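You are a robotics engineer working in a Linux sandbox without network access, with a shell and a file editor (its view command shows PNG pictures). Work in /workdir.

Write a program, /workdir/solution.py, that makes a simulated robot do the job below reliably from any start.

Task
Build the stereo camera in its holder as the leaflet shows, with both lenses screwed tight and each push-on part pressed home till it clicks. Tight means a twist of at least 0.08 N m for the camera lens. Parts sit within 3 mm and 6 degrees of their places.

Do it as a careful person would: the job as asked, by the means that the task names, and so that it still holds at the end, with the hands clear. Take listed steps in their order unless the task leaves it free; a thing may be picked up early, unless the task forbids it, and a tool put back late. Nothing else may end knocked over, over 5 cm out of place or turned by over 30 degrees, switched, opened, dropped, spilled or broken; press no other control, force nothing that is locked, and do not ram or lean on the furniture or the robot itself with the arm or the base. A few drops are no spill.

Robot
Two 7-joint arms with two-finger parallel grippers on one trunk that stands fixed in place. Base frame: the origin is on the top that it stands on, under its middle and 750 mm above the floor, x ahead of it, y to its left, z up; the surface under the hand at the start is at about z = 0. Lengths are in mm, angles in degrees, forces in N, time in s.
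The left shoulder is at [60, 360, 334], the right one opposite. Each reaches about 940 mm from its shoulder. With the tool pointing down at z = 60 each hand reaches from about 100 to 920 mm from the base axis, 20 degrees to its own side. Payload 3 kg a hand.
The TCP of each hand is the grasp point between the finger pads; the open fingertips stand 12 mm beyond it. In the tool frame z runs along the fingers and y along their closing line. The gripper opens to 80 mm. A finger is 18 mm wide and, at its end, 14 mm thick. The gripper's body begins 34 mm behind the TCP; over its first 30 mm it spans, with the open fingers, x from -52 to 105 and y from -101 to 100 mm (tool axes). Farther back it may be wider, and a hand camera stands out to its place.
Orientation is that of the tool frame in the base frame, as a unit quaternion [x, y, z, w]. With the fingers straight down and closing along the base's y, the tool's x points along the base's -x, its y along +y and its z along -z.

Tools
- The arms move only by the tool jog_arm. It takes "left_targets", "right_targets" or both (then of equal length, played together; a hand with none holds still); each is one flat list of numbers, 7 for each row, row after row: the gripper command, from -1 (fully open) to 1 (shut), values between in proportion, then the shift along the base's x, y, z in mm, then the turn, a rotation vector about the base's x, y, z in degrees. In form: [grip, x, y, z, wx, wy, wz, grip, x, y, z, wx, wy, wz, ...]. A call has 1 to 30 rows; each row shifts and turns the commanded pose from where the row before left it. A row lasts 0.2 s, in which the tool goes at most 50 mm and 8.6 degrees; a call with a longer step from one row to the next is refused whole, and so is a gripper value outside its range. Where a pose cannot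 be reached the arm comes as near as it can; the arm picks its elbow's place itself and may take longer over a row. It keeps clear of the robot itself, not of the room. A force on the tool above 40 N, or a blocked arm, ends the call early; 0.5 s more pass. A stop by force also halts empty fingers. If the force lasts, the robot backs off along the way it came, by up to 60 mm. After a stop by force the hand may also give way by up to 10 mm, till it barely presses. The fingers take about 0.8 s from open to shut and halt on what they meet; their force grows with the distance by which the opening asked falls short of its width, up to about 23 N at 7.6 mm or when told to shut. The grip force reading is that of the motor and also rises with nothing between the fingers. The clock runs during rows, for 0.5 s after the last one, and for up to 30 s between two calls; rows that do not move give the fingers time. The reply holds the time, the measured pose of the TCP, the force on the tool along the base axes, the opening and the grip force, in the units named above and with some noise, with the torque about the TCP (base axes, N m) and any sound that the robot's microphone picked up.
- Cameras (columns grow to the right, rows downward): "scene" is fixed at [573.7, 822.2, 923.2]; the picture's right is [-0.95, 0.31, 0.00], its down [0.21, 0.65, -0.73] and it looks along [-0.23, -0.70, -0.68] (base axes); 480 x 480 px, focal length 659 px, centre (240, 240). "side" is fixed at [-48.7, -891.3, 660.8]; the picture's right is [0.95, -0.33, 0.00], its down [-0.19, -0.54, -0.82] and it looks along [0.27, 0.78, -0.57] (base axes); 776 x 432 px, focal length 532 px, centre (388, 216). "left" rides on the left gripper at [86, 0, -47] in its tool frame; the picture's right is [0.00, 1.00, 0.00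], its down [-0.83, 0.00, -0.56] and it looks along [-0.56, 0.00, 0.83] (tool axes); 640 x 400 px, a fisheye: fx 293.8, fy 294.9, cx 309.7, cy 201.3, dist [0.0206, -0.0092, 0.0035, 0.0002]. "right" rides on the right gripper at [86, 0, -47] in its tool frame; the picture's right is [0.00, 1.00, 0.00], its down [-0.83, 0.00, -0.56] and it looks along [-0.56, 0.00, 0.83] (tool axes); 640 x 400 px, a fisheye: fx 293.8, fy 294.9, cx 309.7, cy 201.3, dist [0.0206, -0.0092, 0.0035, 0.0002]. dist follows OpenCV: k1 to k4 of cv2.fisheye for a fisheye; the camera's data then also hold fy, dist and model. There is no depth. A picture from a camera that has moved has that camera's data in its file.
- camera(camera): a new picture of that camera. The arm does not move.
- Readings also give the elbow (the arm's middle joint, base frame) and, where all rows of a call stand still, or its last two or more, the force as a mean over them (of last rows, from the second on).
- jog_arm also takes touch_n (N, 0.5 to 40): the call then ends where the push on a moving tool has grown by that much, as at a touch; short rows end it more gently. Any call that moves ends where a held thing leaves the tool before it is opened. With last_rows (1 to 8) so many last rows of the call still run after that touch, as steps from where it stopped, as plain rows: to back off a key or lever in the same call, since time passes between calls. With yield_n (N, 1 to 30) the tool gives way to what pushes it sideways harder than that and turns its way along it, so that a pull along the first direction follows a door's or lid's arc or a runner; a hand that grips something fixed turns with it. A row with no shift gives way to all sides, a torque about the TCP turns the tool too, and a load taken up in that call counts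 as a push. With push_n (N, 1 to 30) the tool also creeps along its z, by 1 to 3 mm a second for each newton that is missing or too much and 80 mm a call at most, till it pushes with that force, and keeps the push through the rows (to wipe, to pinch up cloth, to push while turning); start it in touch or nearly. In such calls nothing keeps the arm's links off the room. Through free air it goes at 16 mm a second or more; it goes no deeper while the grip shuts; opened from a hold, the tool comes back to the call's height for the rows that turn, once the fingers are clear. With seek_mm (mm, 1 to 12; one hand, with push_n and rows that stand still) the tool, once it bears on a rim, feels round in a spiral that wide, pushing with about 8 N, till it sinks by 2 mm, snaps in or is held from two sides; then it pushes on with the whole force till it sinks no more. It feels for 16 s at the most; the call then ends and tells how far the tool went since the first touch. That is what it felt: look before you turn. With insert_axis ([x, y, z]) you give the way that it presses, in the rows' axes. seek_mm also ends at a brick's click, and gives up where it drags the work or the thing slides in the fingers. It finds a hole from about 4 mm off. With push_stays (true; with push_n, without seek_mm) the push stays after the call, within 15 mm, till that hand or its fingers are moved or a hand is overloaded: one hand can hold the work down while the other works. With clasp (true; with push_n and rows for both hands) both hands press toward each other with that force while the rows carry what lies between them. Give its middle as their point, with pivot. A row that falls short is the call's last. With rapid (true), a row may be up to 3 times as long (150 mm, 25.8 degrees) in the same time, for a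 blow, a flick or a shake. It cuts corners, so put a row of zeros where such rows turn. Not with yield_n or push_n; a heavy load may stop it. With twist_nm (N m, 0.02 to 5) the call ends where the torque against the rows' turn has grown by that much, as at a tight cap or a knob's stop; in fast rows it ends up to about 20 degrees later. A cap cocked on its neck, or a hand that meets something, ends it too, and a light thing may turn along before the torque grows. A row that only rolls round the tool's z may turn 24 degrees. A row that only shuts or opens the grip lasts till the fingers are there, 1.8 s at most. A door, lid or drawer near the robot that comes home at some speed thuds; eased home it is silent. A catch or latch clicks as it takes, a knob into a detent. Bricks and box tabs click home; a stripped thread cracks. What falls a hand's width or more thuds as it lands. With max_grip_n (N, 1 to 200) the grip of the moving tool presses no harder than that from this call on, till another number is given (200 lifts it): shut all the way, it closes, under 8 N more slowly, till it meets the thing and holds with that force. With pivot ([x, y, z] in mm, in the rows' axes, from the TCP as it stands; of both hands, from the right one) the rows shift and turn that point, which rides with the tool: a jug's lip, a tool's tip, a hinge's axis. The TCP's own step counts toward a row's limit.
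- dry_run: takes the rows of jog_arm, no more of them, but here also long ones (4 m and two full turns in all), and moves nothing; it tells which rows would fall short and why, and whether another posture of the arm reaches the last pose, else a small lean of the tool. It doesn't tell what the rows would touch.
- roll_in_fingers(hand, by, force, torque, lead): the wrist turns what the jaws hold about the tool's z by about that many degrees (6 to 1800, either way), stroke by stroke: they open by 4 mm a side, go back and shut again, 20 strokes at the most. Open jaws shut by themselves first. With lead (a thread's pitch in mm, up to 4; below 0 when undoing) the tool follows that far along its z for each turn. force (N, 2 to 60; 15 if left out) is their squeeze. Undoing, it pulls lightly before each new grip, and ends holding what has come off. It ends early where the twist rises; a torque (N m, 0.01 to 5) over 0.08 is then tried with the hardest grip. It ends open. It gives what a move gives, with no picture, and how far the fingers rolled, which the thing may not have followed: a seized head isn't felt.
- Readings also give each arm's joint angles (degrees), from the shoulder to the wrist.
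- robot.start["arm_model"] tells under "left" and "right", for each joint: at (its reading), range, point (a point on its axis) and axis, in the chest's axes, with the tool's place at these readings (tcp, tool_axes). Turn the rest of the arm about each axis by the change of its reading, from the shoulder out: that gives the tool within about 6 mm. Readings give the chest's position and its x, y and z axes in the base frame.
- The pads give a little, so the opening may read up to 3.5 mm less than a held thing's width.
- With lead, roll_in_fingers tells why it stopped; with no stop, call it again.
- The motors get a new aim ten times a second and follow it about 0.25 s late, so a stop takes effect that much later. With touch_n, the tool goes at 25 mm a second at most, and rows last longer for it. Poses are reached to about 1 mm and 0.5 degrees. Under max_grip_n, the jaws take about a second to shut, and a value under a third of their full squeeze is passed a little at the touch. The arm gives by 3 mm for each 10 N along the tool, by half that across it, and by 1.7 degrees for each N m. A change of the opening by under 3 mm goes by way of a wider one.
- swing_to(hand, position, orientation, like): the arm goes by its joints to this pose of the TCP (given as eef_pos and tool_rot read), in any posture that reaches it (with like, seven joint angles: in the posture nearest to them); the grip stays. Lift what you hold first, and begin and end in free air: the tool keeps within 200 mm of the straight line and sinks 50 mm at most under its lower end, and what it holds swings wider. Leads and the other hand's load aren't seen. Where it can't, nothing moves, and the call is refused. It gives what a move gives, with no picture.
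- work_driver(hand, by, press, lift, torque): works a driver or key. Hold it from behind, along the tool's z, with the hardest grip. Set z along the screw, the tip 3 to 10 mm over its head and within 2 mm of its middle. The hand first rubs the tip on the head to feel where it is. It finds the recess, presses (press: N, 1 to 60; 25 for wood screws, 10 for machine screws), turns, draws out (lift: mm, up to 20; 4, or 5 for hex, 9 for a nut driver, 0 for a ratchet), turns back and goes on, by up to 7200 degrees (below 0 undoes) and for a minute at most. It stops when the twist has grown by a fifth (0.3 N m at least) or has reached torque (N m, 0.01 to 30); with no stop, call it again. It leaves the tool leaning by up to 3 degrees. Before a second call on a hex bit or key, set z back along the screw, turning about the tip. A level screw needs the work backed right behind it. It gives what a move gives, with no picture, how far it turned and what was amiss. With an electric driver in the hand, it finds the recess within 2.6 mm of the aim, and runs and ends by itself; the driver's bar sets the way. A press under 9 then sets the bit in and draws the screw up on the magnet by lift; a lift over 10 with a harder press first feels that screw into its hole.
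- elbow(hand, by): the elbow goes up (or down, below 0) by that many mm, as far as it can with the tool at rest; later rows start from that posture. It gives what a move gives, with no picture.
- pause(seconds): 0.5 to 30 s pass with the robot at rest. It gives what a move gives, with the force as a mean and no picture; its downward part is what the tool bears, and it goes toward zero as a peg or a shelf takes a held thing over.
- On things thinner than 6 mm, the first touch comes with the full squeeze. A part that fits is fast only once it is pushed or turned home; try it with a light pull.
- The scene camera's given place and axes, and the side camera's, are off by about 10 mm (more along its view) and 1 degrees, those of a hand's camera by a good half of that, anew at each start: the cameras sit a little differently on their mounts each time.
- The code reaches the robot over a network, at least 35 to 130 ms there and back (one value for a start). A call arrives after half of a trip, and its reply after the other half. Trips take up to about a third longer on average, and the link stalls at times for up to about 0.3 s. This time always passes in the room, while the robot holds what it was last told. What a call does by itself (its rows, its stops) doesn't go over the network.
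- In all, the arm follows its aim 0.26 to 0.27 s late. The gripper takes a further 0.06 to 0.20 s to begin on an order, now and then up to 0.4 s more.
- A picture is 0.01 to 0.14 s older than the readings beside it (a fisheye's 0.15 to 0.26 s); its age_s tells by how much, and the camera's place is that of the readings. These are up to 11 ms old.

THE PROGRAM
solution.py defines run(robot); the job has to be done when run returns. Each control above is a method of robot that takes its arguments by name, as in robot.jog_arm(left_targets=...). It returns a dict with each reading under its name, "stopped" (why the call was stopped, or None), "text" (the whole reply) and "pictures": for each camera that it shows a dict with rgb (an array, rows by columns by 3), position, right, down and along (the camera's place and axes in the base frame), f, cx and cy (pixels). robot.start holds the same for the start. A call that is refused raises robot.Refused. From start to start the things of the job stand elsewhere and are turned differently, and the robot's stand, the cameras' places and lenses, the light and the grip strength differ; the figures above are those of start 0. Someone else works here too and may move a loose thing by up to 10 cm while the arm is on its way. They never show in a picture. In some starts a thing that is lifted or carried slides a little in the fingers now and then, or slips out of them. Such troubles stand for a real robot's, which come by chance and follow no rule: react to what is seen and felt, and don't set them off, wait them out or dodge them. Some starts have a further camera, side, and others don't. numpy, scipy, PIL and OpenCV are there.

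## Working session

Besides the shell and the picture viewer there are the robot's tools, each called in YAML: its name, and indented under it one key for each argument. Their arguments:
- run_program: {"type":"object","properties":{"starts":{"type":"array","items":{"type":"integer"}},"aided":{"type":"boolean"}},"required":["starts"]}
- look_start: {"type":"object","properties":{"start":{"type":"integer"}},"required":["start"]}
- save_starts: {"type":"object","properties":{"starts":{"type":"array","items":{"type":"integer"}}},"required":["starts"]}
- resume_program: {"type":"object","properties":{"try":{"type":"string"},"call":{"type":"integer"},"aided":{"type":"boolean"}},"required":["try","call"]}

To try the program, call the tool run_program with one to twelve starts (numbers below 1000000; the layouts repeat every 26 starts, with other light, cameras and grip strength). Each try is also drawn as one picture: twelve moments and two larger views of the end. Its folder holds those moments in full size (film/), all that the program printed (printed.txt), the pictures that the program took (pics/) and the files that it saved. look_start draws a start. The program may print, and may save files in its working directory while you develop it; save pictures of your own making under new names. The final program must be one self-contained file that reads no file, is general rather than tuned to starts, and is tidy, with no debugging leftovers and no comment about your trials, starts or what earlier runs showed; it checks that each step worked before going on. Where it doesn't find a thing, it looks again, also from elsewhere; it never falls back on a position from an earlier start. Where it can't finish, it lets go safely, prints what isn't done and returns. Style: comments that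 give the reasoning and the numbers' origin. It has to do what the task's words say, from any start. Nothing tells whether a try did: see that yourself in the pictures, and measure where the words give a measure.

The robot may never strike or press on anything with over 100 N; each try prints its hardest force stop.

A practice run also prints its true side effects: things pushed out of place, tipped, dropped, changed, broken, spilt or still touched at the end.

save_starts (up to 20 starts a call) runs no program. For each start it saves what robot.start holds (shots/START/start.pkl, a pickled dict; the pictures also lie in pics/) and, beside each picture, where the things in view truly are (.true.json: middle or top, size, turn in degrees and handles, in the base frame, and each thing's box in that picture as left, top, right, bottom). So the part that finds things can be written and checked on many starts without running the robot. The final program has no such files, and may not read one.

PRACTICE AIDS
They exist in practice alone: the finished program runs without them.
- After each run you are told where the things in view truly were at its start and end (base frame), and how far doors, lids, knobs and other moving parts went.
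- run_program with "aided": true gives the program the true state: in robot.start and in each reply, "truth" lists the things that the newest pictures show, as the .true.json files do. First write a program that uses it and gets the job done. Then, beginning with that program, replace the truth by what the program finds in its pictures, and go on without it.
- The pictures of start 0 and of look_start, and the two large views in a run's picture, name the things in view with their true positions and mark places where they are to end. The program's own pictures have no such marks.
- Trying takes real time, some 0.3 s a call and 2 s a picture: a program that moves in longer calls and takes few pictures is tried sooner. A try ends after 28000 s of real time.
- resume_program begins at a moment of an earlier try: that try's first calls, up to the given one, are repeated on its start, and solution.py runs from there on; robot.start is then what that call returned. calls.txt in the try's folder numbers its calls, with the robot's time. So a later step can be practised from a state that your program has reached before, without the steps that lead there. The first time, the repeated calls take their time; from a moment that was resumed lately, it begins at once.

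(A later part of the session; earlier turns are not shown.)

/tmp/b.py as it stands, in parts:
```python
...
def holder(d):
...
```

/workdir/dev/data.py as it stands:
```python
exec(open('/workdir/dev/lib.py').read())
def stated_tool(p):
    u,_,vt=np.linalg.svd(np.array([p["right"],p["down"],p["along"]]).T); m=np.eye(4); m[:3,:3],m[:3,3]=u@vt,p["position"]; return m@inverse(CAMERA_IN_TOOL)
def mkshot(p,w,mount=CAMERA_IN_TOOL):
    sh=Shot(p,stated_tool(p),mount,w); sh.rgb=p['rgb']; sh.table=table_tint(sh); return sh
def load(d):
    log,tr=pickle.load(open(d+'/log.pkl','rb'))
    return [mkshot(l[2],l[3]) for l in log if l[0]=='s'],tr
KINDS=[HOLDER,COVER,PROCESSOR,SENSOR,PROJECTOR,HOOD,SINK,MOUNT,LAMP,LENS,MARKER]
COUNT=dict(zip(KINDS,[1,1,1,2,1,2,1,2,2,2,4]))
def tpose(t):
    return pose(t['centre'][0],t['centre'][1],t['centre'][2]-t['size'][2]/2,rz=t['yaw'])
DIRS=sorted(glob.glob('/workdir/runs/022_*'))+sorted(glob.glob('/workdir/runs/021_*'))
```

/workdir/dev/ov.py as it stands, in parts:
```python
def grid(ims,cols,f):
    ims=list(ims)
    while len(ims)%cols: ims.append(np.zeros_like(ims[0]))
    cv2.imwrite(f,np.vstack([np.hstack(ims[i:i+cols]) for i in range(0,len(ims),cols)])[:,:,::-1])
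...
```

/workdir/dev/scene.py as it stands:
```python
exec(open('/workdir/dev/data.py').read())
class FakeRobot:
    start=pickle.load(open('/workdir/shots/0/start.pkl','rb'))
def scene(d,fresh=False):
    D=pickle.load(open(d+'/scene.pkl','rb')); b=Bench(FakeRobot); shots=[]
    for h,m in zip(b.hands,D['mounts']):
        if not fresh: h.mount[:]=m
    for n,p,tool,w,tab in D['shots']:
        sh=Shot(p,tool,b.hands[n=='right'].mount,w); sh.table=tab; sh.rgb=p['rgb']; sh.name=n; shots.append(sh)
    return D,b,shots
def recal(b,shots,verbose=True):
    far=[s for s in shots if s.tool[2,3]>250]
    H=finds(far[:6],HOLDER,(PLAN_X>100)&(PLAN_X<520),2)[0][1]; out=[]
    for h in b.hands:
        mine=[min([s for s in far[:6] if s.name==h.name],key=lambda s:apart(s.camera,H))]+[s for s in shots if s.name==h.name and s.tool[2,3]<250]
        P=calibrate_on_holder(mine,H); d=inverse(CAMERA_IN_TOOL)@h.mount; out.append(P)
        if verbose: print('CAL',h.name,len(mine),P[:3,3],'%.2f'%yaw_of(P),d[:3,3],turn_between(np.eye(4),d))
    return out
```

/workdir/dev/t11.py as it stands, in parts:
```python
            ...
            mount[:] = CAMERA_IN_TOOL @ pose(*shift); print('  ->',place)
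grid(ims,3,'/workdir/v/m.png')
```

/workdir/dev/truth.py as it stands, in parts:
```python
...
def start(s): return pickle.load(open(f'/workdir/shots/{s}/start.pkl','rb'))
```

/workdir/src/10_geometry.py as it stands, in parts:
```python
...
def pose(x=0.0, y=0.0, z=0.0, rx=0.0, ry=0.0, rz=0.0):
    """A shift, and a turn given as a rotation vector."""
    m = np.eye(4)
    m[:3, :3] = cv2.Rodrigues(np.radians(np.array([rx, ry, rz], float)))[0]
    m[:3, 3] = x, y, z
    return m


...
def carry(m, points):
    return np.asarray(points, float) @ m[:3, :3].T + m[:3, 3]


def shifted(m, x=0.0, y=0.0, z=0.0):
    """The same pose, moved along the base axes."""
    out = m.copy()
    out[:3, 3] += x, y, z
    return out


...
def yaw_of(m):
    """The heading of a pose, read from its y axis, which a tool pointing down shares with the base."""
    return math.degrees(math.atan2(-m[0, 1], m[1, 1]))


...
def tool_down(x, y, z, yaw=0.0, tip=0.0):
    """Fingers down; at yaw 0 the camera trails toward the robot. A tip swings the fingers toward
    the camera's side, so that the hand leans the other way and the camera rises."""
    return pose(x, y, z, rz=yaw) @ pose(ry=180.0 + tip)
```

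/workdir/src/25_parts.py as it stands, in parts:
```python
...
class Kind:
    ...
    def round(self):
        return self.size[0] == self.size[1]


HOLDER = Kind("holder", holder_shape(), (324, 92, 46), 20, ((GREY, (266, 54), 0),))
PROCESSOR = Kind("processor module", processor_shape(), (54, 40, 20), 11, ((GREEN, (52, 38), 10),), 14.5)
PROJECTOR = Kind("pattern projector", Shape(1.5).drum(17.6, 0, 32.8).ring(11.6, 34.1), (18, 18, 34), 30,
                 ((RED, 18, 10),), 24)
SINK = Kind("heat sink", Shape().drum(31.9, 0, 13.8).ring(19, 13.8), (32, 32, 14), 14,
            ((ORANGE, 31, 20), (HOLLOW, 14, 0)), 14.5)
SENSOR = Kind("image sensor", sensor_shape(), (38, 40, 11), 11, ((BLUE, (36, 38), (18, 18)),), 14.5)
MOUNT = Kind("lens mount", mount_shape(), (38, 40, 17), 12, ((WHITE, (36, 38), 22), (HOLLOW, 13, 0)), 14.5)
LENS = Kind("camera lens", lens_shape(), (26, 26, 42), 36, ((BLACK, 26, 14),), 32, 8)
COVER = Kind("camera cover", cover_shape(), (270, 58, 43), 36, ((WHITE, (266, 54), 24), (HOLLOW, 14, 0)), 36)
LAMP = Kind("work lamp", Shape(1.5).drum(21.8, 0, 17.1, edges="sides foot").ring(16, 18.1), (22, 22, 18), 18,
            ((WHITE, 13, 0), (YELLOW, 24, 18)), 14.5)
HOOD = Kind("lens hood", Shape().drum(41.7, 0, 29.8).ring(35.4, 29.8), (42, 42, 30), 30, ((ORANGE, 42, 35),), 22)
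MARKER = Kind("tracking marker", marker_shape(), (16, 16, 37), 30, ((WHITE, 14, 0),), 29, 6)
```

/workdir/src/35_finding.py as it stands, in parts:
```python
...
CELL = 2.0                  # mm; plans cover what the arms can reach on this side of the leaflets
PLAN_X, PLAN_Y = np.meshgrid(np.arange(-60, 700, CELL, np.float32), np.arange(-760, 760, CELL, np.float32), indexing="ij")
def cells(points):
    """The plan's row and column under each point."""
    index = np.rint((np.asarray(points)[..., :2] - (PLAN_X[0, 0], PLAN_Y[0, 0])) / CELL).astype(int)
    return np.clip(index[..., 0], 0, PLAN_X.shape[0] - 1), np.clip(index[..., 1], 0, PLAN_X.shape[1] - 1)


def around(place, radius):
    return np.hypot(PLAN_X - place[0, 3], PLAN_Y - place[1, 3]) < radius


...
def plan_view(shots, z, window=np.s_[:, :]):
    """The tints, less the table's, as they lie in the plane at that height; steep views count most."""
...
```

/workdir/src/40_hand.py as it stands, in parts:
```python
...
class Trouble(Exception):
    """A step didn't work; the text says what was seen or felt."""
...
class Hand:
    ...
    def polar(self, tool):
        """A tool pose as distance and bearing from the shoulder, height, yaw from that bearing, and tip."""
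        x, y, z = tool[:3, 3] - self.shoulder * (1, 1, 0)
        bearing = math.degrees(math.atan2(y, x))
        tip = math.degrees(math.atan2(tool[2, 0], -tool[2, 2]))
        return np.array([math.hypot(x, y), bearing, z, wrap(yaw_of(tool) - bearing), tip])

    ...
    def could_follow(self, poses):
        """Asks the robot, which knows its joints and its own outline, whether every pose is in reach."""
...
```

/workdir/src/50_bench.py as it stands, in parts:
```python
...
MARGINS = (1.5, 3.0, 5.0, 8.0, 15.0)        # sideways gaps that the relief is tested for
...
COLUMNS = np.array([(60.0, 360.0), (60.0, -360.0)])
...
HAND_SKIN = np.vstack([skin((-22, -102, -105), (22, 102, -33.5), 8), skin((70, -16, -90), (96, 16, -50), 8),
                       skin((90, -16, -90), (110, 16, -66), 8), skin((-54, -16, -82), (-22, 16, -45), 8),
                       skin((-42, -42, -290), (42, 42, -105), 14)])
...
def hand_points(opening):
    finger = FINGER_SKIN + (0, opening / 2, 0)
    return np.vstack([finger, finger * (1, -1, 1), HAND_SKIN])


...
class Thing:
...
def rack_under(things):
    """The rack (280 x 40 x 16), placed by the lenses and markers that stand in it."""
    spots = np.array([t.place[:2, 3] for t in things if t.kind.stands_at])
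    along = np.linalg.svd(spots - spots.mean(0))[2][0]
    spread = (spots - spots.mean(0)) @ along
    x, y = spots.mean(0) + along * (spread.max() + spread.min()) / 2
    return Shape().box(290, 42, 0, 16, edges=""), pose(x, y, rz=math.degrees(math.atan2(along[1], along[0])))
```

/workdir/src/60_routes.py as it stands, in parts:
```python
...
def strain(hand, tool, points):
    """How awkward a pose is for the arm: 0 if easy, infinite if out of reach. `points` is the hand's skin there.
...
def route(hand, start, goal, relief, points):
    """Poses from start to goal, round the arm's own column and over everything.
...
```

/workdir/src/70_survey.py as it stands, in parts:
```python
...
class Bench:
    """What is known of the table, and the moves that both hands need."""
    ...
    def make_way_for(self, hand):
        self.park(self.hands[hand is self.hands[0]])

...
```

```bash
cd /workdir && cat > src/75_plan.py <<'EOF'
# ---------------------------------------------------------------------------------------------
# Choosing a hand and a grasp for each part
# ---------------------------------------------------------------------------------------------

TIPS = (0, 15, -15, 30, -30, 40, 48, 55)    # a tipped hand reaches places near a column; beyond these it meets the table
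HOVER = 50.0                # a part is looked at from this far above its grasp
PICK_GAPS, RELEASE_GAPS = (16, 8), (10, 6)  # by how much the fingers are wider than the part; the wider if there is room
ROOM_COST = dict(zip(MARGINS, (5.0, 2.0, 0.8, 0.3, 0.0)))


@dataclass(eq=False)
class Stance:
    """A way for one hand to stand around a part that rests at `place`."""
    cost: float
    hand: Hand
    place: np.ndarray
    grasp: np.ndarray       # the tool's pose in the part's frame
    yaw: float
    tip: float
    width: float            # of the part, between the fingers
    opening: float
    reachable: bool = None

    @property
    def tool(self):
        return self.place @ self.grasp


def stances(hands, relief, kind, place, gaps, hover=HOVER):
    """All stances with room and within reach, both at the part and `hover` above it."""
    found, half = [], np.divide(kind.size, 2)
    for tip, yaw in itertools.product(TIPS, range(-180, 180, 15 if kind.round else 90)):
        # The lowest corner of a finger (12 beyond the TCP, 9 to its side) stays 2.5 above the part's underside.
        height = max(kind.grip, 2.5 + 12 * math.cos(math.radians(tip)) + 9 * math.sin(math.radians(abs(tip))))
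        grasp, width = tool_down(0, 0, height, yaw, tip), kind.size[yaw % 180 == 0]
        housing = carry(tool_down(0, 0, height - half[2], 0 if kind.round else yaw, tip), HAND_SKIN)
        if width > 60 or (abs(housing) < half + 2).all(1).any():
            continue
        tool = place @ grasp
        for gap in gaps:
            points = carry(tool, hand_points(width + gap))
            room = relief.room(points)
            for hand in hands if room else ():
                cost = max(strain(hand, tool, points), strain(hand, shifted(tool, z=hover), points))
                cost += ROOM_COST[room] + (tip / 30) ** 2 + (gaps[0] - gap) / 8
                if cost < math.inf:
                    found.append(Stance(cost, hand, place, grasp, yaw, tip, width, width + gap))
    return sorted(found, key=lambda stance: stance.cost)


def legs(kind, picks, puts):
    """(cost, pick, put) for each way to carry a part without a new grasp, cheapest first."""
    return sorted(((a.cost + b.cost, a, b) for a in picks for b in puts
                   if a.hand is b.hand and a.tip == b.tip and (kind.round or a.yaw == b.yaw)), key=lambda leg: leg[0])


def spare_places(bench, thing, relief, count=14):
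    """Places on the bare table, in easy reach of both arms if there are such, where a part can wait."""
    clear = cv2.distanceTransform((relief.grown[0] == 0).astype(np.uint8), cv2.DIST_L2, 5) * CELL
    score = np.minimum(clear - thing.kind.size[1] / 2, 50)
    for x, y in COLUMNS:
        distance = np.hypot(PLAN_X - x, PLAN_Y - y)
        clear[distance < 150] = 0
        score -= np.maximum(0, 320 - distance) / 4 + np.maximum(0, distance - 680) / 4
    score[(clear < thing.kind.size[1] / 2 + 12) | (PLAN_X < 90) | (abs(PLAN_Y) > 520)] = -np.inf
    places = []
    while len(places) < count and score.max() > -np.inf:
        at = np.unravel_index(score.argmax(), score.shape)
        places.append(pose(PLAN_X[at], PLAN_Y[at]))
        score[around(places[-1], 55)] = -np.inf
    return places


class Planner:
    RELAY_COST = 5.0        # putting a part down on the way is worth it only to spare a much worse stance

    def __init__(self, bench):
        self.bench = bench

    def reachable(self, stance):
        if stance.reachable is None:
            hand = stance.hand
            self.bench.make_way_for(hand)
            way = route(hand, hand.tool, shifted(stance.tool, z=HOVER), self.bench.relief(), hand_points(stance.opening))
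            stance.reachable = hand.could_follow(way + [stance.tool])
        return stance.reachable

    def first_reachable(self, plans):
        """The cheapest of these (cost, stance, ...) whose stances the robot confirms."""
        return next((plan for plan in plans if all(self.reachable(stance) for stance in plan[1:])), (math.inf,))

    def relays(self, thing, picks, puts):
        """(cost, pick, put, pick, put) by way of a spare place."""
        kind, relief, plans = thing.kind, self.bench.relief(thing), []
        for spot in spare_places(self.bench, thing, relief):
            for turn in (0,) if kind.round else (0, 45, -45):
                place = spot @ pose(rz=yaw_of(puts[0].place) + turn)
                if relief.room(carry(shifted(place, z=2), kind.shape.points)) >= MARGINS[3]:
                    there = stances(self.bench.hands, relief, kind, place, PICK_GAPS[:1])
                    plans += [(a[0] + b[0] + self.RELAY_COST, *a[1:], *b[1:])
                              for a in legs(kind, picks, there)[:12] for b in legs(kind, there, puts)[:12]]
        return sorted(plans, key=lambda plan: plan[0])

    def next_leg(self, things, seats, hover):
        """Which part goes next, to which seat, and the stances of the first leg of its way."""
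        bench, kind = self.bench, things[0].kind
        # The hardest seat first, while its neighbours are still empty.
        puts = max((stances(bench.hands, bench.relief(), kind, seat, RELEASE_GAPS, hover) for seat in seats),
                   key=lambda found: found[0].cost if found else -1)
        if not puts:
            raise Trouble(f"no hand has room at the seat of the {kind.name}")
        options = []
        for thing in things:
            picks = stances(bench.hands, bench.relief(thing), kind, thing.place, PICK_GAPS)
            options.append((legs(kind, picks, puts), thing, picks))
        best = (math.inf,)
        for direct, thing, picks in sorted(options, key=lambda option: option[0][0][0] if option[0] else math.inf):
            plan = self.first_reachable(direct)
            if kind is not MARKER and plan[0] > (30 if kind is LENS else 10):       # a marker can't stand on its stem
                plan = min(plan, self.first_reachable(self.relays(thing, picks, puts)), key=lambda p: p[0])
            if plan[0] < math.inf:
                return thing, plan
        raise Trouble(f"no hand can bring the {kind.name} to its seat")
EOF
cat > src/80_job.py <<'EOF'
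# ---------------------------------------------------------------------------------------------
# The job
# ---------------------------------------------------------------------------------------------

@dataclass(frozen=True)
class Step:
    """One step of the leaflet. Heights are those of the part's underside, over the table."""
    kind: Kind
    seats: tuple            # x and y in the holder's frame
    z: float                # once it is home
    entry: float            # how far above that it first meets its pins, peg or hole
    clicks: bool = False


MIDDLE, EYES = ((0, 0),), ((75, 0), (-75, 0))
STEPS = (Step(PROCESSOR, MIDDLE, 20, 7, True), Step(PROJECTOR, MIDDLE, 31.5, 9, True), Step(SINK, MIDDLE, 31.7, 34),
         Step(SENSOR, EYES, 20, 27), Step(MOUNT, EYES, 31, 16), Step(LENS, EYES, 43, 5), Step(COVER, MIDDLE, 20, 62, True),
         Step(LAMP, ((32, 0), (-32, 0)), 56, 7), Step(HOOD, EYES, 56, 26),
         Step(MARKER, ((121, 17), (121, -17), (-121, 17), (-121, -17)), 46, 10))
EOF
cat >> dev/scene.py <<'EOF'
BYNAME={k.name:k for k in KINDS}
def bench_of(d):
    D=pickle.load(open(d+'/scene.pkl','rb')); b=Bench(FakeRobot)
    b.holder=Thing(HOLDER,D['holder']); b.things=[Thing(BYNAME[n],p) for n,p in D['things']]; b.walls=D['walls']; b.rack=rack_under(b.things)
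    return b
def fmt(s): return '%s y%d t%d o%d c%.1f'%(s.hand.name[0],s.hand.polar(s.tool)[3],s.tip,s.opening-s.width,s.cost)
EOF
cat > dev/vplan.py <<'EOF'
exec(open('/workdir/dev/scene.py').read())
import time
Planner.reachable=lambda self,s: True
for d in sys.argv[1:]:
    b=bench_of(d); P=Planner(b); out=[]; t0=time.time(); nrel=0
    for st in STEPS:
        seats=[b.holder.place@pose(x,y,st.z) for x,y in st.seats]
        while seats:
            things=[t for t in b.things if t.kind is st.kind and not t.seated]
            try: thing,plan=P.next_leg(things,seats,max(30,st.entry+10))
            except Trouble as e:
                out.append('!!%s %s'%(e,[t.place[:2,3].round() for t in things])); thing=things[0]; thing.place=seats.pop(); thing.seated=True; continue
            nrel+=len(plan)>3
            if plan[0]-5*(len(plan)>3)>7: out.append('%s%s: '%(st.kind.name.split()[-1],thing.place[:2,3].round())+' > '.join(map(fmt,plan[1:])))
            thing.place=plan[-1].place; thing.seated=True; seats=[s for s in seats if s is not thing.place]
    print(d[-7:],b.holder.place[:2,3].round(),'%.0fs'%(time.time()-t0),'relays',nrel); [print('    ',o) for o in out]
EOF
(python dev/vplan.py runs/025_start{79,81,82,83,84,85} > /tmp/a.txt &  python dev/vplan.py runs/025_start{86,89,90,91,92,93} > /tmp/b.txt; wait); cat /tmp/a.txt /tmp/b.txt
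```

```text
start79 [250. 190.] 37s relays 1
     !!no hand can bring the processor module to its seat [array([181., 400.])]
     !!no hand can bring the camera cover to its seat [array([349., 237.])]
start81 [ 250. -110.] 29s relays 0
     lamp[ 112. -242.]: l y-34 t-30 o16 c5.9 > l y6 t-30 o10 c1.3
start82 [ 200. -160.] 48s relays 0
     !!no hand can bring the work lamp to its seat [array([ 156., -433.]), array([  91., -466.])]
     !!no hand can bring the work lamp to its seat [array([  91., -466.])]
     marker[ 313. -572.]: r y-50 t55 o16 c3.6 > r y-56 t55 o10 c8.6
     !!no hand can bring the tracking marker to its seat [array([ 323., -465.]), array([ 317., -536.]), array([ 320., -501.])]
     !!no hand can bring the tracking marker to its seat [array([ 317., -536.]), array([ 320., -501.])]
     !!no hand can bring the tracking marker to its seat [array([ 320., -501.])]
start83 [ 250. -110.] 38s relays 0
     !!no hand can bring the work lamp to its seat [array([ 134., -260.])]
     marker[ 387. -521.]: r y-48 t30 o16 c1.2 > r y-62 t30 o6 c5.8
start84 [249. -10.] 34s relays 0
start85 [250. -10.] 34s relays 0
start86 [249. -60.] 38s relays 0
     lamp[ 190. -331.]: l y-55 t-30 o16 c9.0 > l y3 t-30 o10 c1.3
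start89 [ 250. -110.] 35s relays 0
     !!no hand can bring the work lamp to its seat [array([ 164., -424.])]
     marker[ 436. -446.]: r y-107 t30 o16 c5.7 > r y-61 t30 o6 c5.8
start90 [250. 190.] 41s relays 1
     !!no hand can bring the processor module to its seat [array([176., 406.])]
     !!no hand can bring the work lamp to its seat [array([81., 49.])]
start91 [ 200. -160.] 37s relays 1
     !!no hand can bring the lens mount to its seat [array([335.,  72.])]
     cover[ 297. -103.]: l y-28 t30 o16 c6.1 > l y6 t30 o16 c1.0 > l y6 t0 o16 c0.0 > l y-15 t0 o10 c0.1
     !!no hand can bring the work lamp to its seat [array([  84., -482.])]
     marker[ 341. -582.]: r y-66 t55 o16 c3.7 > r y-56 t55 o10 c8.6
     !!no hand can bring the tracking marker to its seat [array([ 348., -548.]), array([ 357., -512.]), array([ 365., -477.])]
     !!no hand can bring the tracking marker to its seat [array([ 357., -512.]), array([ 365., -477.])]
     !!no hand can bring the tracking marker to its seat [array([ 365., -477.])]
start92 [250. -10.] 38s relays 0
     !!no hand can bring the work lamp to its seat [array([ 164., -288.])]
start93 [ 250. -110.] 45s relays 2
     module[91. 38.]: r y107 t-30 o16 c5.7 > r y69 t-30 o16 c1.6 > l y-38 t0 o16 c0.7 > l y67 t0 o10 c0.6
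     lamp[ 215. -421.]: r y-53 t48 o16 c10.0 > r y10 t48 o10 c2.9
     !!no hand can bring the work lamp to its seat [array([ 150., -243.])]
     marker[ 418. -442.]: r y-92 t30 o16 c3.4 > r y-62 t30 o6 c5.8
```

```bash
cd /workdir && cat > dev/relview.py <<'EOF'
exec(open('/workdir/dev/scene.py').read())
ims=[]
for d in sys.argv[1:]:
    D,b0,shots=scene(d); b=bench_of(d)
    t=plan_view([s for s in shots if s.tool[2,3]>250],0.0)
    L=t[...,0]+np.log(170); r=t[...,1]+0.17; bl=t[...,2]-0.35
    g=L-(r+bl)/3; im=np.clip(np.exp(np.dstack([g+r,g,g+bl])),0,255).astype(np.uint8)
    h=b.relief().grown[0]
    for lev,c in ((1,(255,0,0)),(70,(0,0,255)),(200,(0,160,0))):
        cs,_=cv2.findContours((h>lev).astype(np.uint8),cv2.RETR_LIST,cv2.CHAIN_APPROX_NONE); cv2.drawContours(im,cs,-1,c,1)
    for x,y in COLUMNS:
        i,j=cells(np.array([x,y])); cv2.circle(im,(int(j),int(i)),int(103/2),(255,255,0),1)
    im=im[:330,40:720].copy(); cv2.putText(im,d[-2:],(5,15),0,.5,(255,255,255),1); ims.append(im)
grid(ims,2,'/workdir/v/m.png')
EOF
python dev/relview.py runs/025_start{79,82,90,91,93,89}
```

```text
(no output)
```

View /workdir/v/m.png

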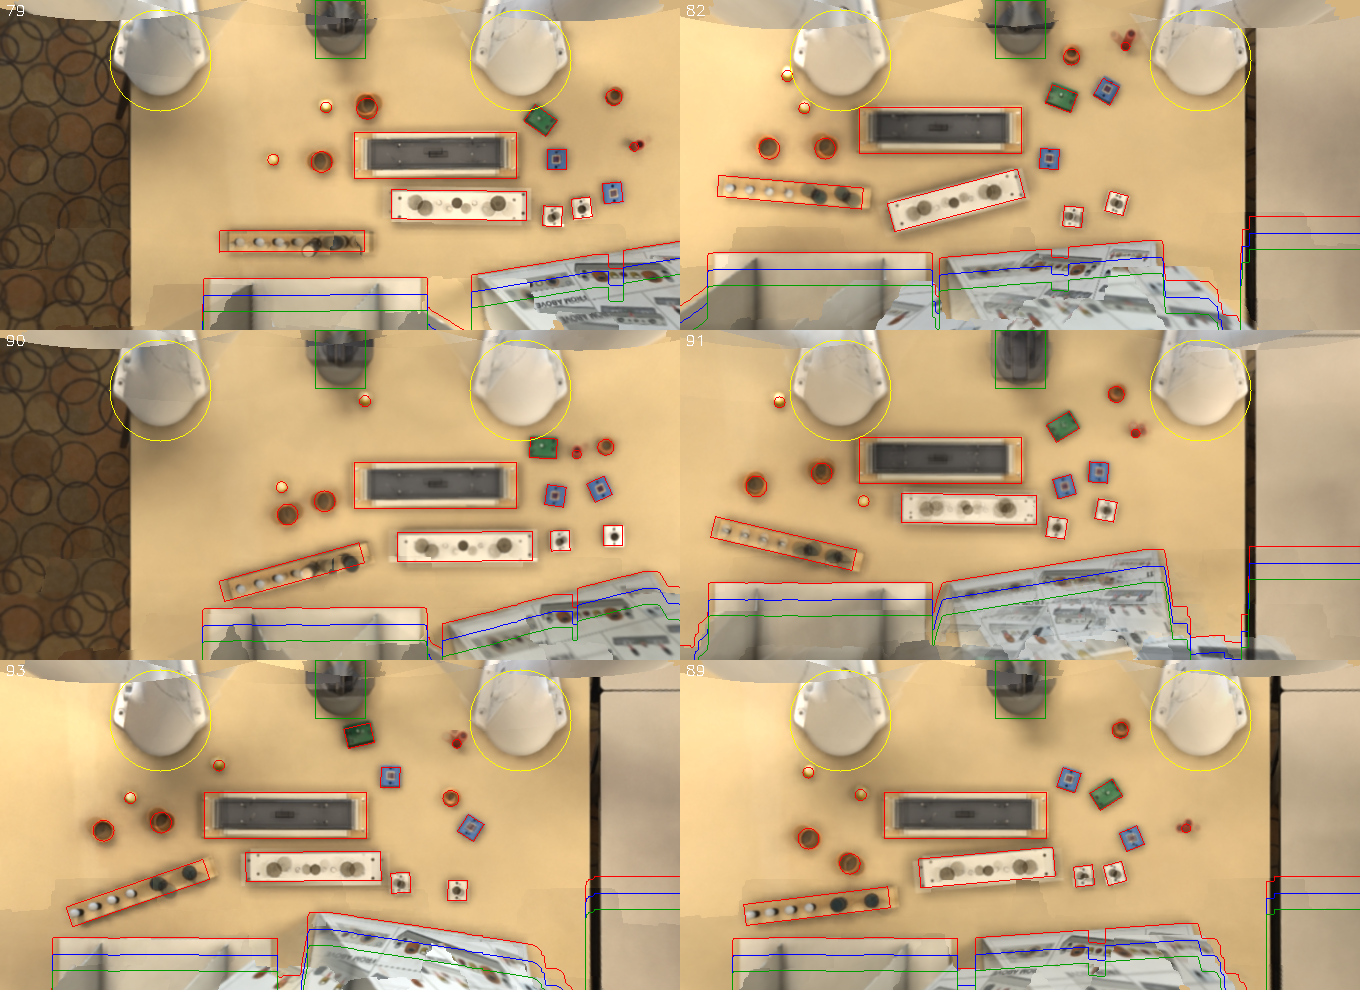

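```bash
cd /workdir && cat > dev/why.py <<'EOF'
exec(open('/workdir/dev/scene.py').read())
def advance(b,upto):
    for st in STEPS:
        if st.kind.name.endswith(upto): return st
        for t,(x,y) in zip([t for t in b.things if t.kind is st.kind],st.seats): t.place=b.holder.place@pose(x,y,st.z); t.seated=True
if __name__=='__main__':
    b=bench_of(sys.argv[1]); st=advance(b,sys.argv[2])
    for t in [t for t in b.things if t.kind is st.kind]:
        print('pick',t.place[:2,3],[fmt(s) for s in stances(b.hands,b.relief(t),st.kind,t.place,PICK_GAPS)][:8])
    for x,y in st.seats:
        p=b.holder.place@pose(x,y,st.z); print('seat',p[:2,3],[fmt(s) for s in stances(b.hands,b.relief(),st.kind,p,RELEASE_GAPS,max(30,st.entry+10))][:8])
EOF
python dev/why.py runs/025_start79 cover; python dev/why.py runs/025_start91 mount;  python dev/why.py runs/025_start82 marker
```

```text
pick [349.31 237.29] []
seat [249.56 190.11] ['r y18 t0 o10 c0.1', 'r y18 t0 o6 c0.6']
pick [334.6   72.24] []
pick [299.92 171.  ] ['r y13 t-15 o16 c0.3', 'l y27 t15 o16 c0.4', 'r y-76 t0 o16 c0.5', 'l y-62 t15 o16 c0.6', 'r y-76 t15 o16 c0.7', 'r y-76 t-15 o16 c0.7', 'r y13 t0 o16 c0.9', 'l y-62 t30 o16 c1.3']
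seat [ 199.68 -234.83] ['l y76 t15 o10 c1.1', 'l y-13 t-15 o10 c1.1', 'l y76 t15 o6 c1.6', 'l y-13 t-15 o6 c1.6', 'l y76 t0 o10 c1.8', 'l y76 t30 o10 c1.8', 'l y76 t0 o6 c2.3', 'l y76 t30 o6 c2.3']
seat [199.71 -84.83] ['l y72 t0 o10 c0.7', 'r y-63 t15 o10 c0.9', 'l y-17 t0 o10 c0.9', 'l y72 t15 o10 c0.9', 'l y72 t-15 o10 c0.9', 'l y-17 t15 o10 c1.1', 'l y-17 t-15 o10 c1.1', 'l y72 t0 o6 c1.2']
pick [ 322.96 -464.59] ['r y-38 t15 o16 c1.0', 'r y-68 t30 o16 c1.3', 'r y-53 t30 o16 c1.6', 'r y-53 t15 o16 c1.6', 'r y-38 t15 o8 c2.0', 'r y66 t30 o16 c2.1', 'r y-68 t30 o8 c2.3', 'r y-53 t30 o8 c2.6']
pick [ 316.73 -535.9 ] ['r y-55 t15 o16 c0.5', 'r y-70 t15 o16 c0.6', 'r y-25 t15 o16 c0.7', 'r y-40 t15 o16 c0.8', 'r y-55 t30 o16 c1.3', 'r y-70 t30 o16 c1.4', 'r y-40 t30 o16 c1.5', 'r y-55 t15 o8 c1.5']
pick [ 313.49 -571.75] ['r y-35 t0 o16 c0.2', 'r y-50 t0 o16 c0.3', 'r y-65 t0 o16 c0.3', 'r y-20 t0 o16 c0.4', 'r y-50 t15 o16 c0.5', 'r y-65 t15 o16 c0.6', 'r y-20 t15 o16 c0.7', 'r y-35 t15 o16 c0.7']
pick [ 319.71 -500.63] ['r y-46 t15 o16 c0.5', 'r y-31 t15 o16 c0.7', 'r y-61 t15 o16 c1.1', 'r y-61 t30 o16 c1.3', 'r y-76 t30 o16 c1.5', 'r y-46 t30 o16 c1.5', 'r y-31 t15 o8 c1.7', 'r y-46 t15 o8 c1.8']
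seat [ 216.58 -280.97] ['l y-28 t-15 o10 c3.2', 'l y-28 t-15 o6 c3.7', 'l y-43 t0 o10 c5.2', 'l y-43 t0 o6 c5.7', 'l y-28 t-30 o10 c6.1', 'l y46 t30 o6 c6.6', 'l y-28 t-30 o6 c6.6', 'l y61 t30 o6 c6.8']
seat [ 182.58 -280.96] ['l y-40 t-30 o10 c1.7', 'l y-55 t-30 o10 c2.1', 'l y-40 t-30 o6 c2.2', 'l y-55 t-30 o6 c2.6', 'l y-55 t-15 o10 c3.8', 'l y-55 t-15 o6 c4.3', 'l y-70 t-15 o10 c5.2', 'l y-70 t-15 o6 c8.7']
seat [216.63 -38.97] ['r y-4 t0 o10 c0.0', 'r y10 t0 o10 c0.1', 'l y-21 t0 o10 c0.1', 'r y25 t0 o10 c0.1', 'l y-36 t0 o10 c0.2', 'l y-51 t0 o10 c0.3', 'r y-4 t15 o10 c0.3', 'r y10 t15 o10 c0.3']
seat [182.63 -38.96] ['l y-2 t0 o10 c0.0', 'l y12 t0 o10 c0.1', 'l y-17 t0 o10 c0.1', 'r y20 t0 o10 c0.1', 'r y35 t0 o10 c0.2', 'r y50 t0 o10 c0.3', 'l y-2 t15 o10 c0.3', 'l y-2 t-15 o10 c0.3']
```

```bash
cd /workdir && python - <<'EOF'
import pickle,numpy as np
s=pickle.load(open('shots/0/start.pkl','rb'))
for h in ('left','right'):
    m=s['arm_model'][h]
    print(h,{k:(v if k!='joints' else None) for k,v in m.items()} if isinstance(m,dict) else m)
    for j in (m['joints'] if 'joints' in m else []): print('  ',j)
EOF
grep -h "another posture" runs/*/spy.txt runs/*/printed.txt 2>/dev/null | cut -c1-330 | head -5; grep -h "roll" runs/01[4-9]*/printed.txt | cut -c1-400 | head
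```

```text
left {'at': [32.23, 21.73, 5.18, 93.83, -2.12, 64.53, 37.97], 'range': [[-164.0, 164.0], [-99.0, 99.0], [-164.0, 164.0], [6.0, 174.0], [-164.0, 164.0], [-33.0, 179.0], [-209.0, 119.0]], 'point': [[60.0, 360.0, 0.0], [60.0, 360.0, 0.0], [159.0, 297.6, 293.6], [219.6, 250.6, 263.2], [522.8, 18.0, 172.5], [522.8, 18.0, 172.5], [592.2, -36.1, 65.5]], 'axis': [[0.0, 0.0, -1.0], [0.5333, 0.8459, 0.0], [-0.3132, 0.1975, -0.9289], [0.602, 0.7978, -0.0334], [-0.7119, 0.5553, 0.4299], [0.615, 0.7885, 0.0], [0.0, 0.0001, 1.0]], 'slides': [False, False, False, False, False, False, False], 'tcp': [592.2, -36.1, -34.5], 'tool_axes': [[-1.0, -0.0004, 0.0], [-0.0004, 1.0, -0.0001], [0.0, -0.0001, -1.0]]}
right {'at': [-34.51, -41.15, 4.18, 160.08, 3.14, 61.03, -32.91], 'range': [[-164.0, 164.0], [-99.0, 99.0], [-164.0, 164.0], [6.0, 174.0], [-164.0, 164.0], [-33.0, 179.0], [-209.0, 119.0]], 'point': [[60.0, -360.0, 0.0], [60.0, -360.0, 0.0], [-111.3, -242.2, 238.0], [-56.9, -272.3, 292.1], [261.2, -472.6, 178.2], [261.2, -472.6, 178.2], [335.1, -520.4, 71.2]], 'axis': [[0.0, 0.0, 1.0], [0.5666, 0.824, 0.0], [-0.5422, 0.3728, 0.753], [0.5199, 0.8529, -0.0479], [0.7347, -0.4751, -0.4843], [0.543, 0.8397, 0.0], [0.0001, 0.0, -1.0]], 'slides': [False, False, False, False, False, False, False], 'tcp': [335.1, -520.4, -28.8], 'tool_axes': [[-1.0, -0.0004, -0.0001], [-0.0004, 1.0, 0.0], [0.0001, 0.0, -1.0]]}
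34 dry left 8 left hand would fall short: row 4, 5, 6, 7, 8 (row 4: the arm would meet the other arm; short by 0.0 mm and 4.0 degrees; another posture of the arm reaches the last pose)
35 dry left 8 left hand would fall short: row 5, 6, 7 (row 5: the arm would meet the other arm; short by 2.0 mm and 6.0 degrees; another posture of the arm reaches the last pose)
left hand would fall short: row 1 (row 1: the arm would meet the robot's body; short by 1.0 mm and 35.0 degrees; another posture of the arm reaches the last pose)
220 180 1 (row 1: joint 3, 7 at its end (1 is at the shoulder); short by 45.0 mm and 24.0 degrees; another posture of the arm reaches the last pose) 4
220 135 1 (row 1: joint 4, 7 at its end (1 is at the shoulder); short by 64.0 mm and 48.0 degrees; another posture of the arm reaches the last pose) 5
fingers rolled: 360.0
roll t352.5 [251.2  -33.9   74.53] err [ 0.05 -0.41  3.87] [ 0.24 -0.15 -0.34] F [-0.1, 1.3, 0.3] M [-0.01, 0.06, 0.02] w 40.7 0.1 ## right_mean force: [0.03, -0.07, 0.07] | fingers rolled: 360.0 | strokes: 3
fingers rolled: 360.0
roll t380.8 [251.2  -33.8   74.03] err [ 0.05 -0.31  3.37] [ 0.47 -0.61 -0.23] F [0.5, -0.2, 0.2] M [0.0, 0.02, -0.02] w 40.7 0.0 ## right_mean force: [-0.06, -0.24, 0.07] | fingers rolled: 360.0 | strokes: 3
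fingers rolled: 360.0
roll t408.9 [251.1  -34.1   73.53] err [-0.05 -0.61  2.87] [ 0.24 -0.72 -0.12] F [0.0, -0.8, 0.0] M [0.01, -0.03, 0.01] w 40.7 0.1 ## right_mean force: [0.03, -0.03, -0.13] | fingers rolled: 360.0 | strokes: 3
fingers rolled: 21.0
roll t430.6 [251.2  -34.    73.63] err [ 0.05 -0.51  2.97] [  0.65  -0.74 149.4 ] F [-0.1, 0.3, -0.3] M [0.02, -0.02, 0.02] w 40.7 0.0 ## right_mean force: [0.08, -0.04, 0.27] | fingers rolled: 21.0 | strokes: 2 | stopped: the twist at the wrist rose to the torque asked for
roll t537.9 [ 249.9  -183.8    74.03] err [-2.64  0.66  3.47] [   1.25   -0.57 -129.25] F [0.3, 0.9, 0.2] M [0.0, -0.04, -0.01] w 40.1 0.1 ## right_mean force: [0.1, 0.1, 0.12] | fingers rolled: 1057.0 | strokes: 8 | stopped: the twist at the wrist rose to the torque asked for
roll t550.9 [ 250.1  -183.6    73.83] err [-2.44  0.86  3.27] [   1.12   -0.85 -142.71] F [0.5, 0.0, 0.3] M [-0.01, 0.03, -0.03] w 39.3 0.1 ## right_mean force: [-0.06, 0.16, -0.01] | fingers rolled: 2.0 | strokes: 2 | stopped: the twist at the wrist rose to the torque asked for
```

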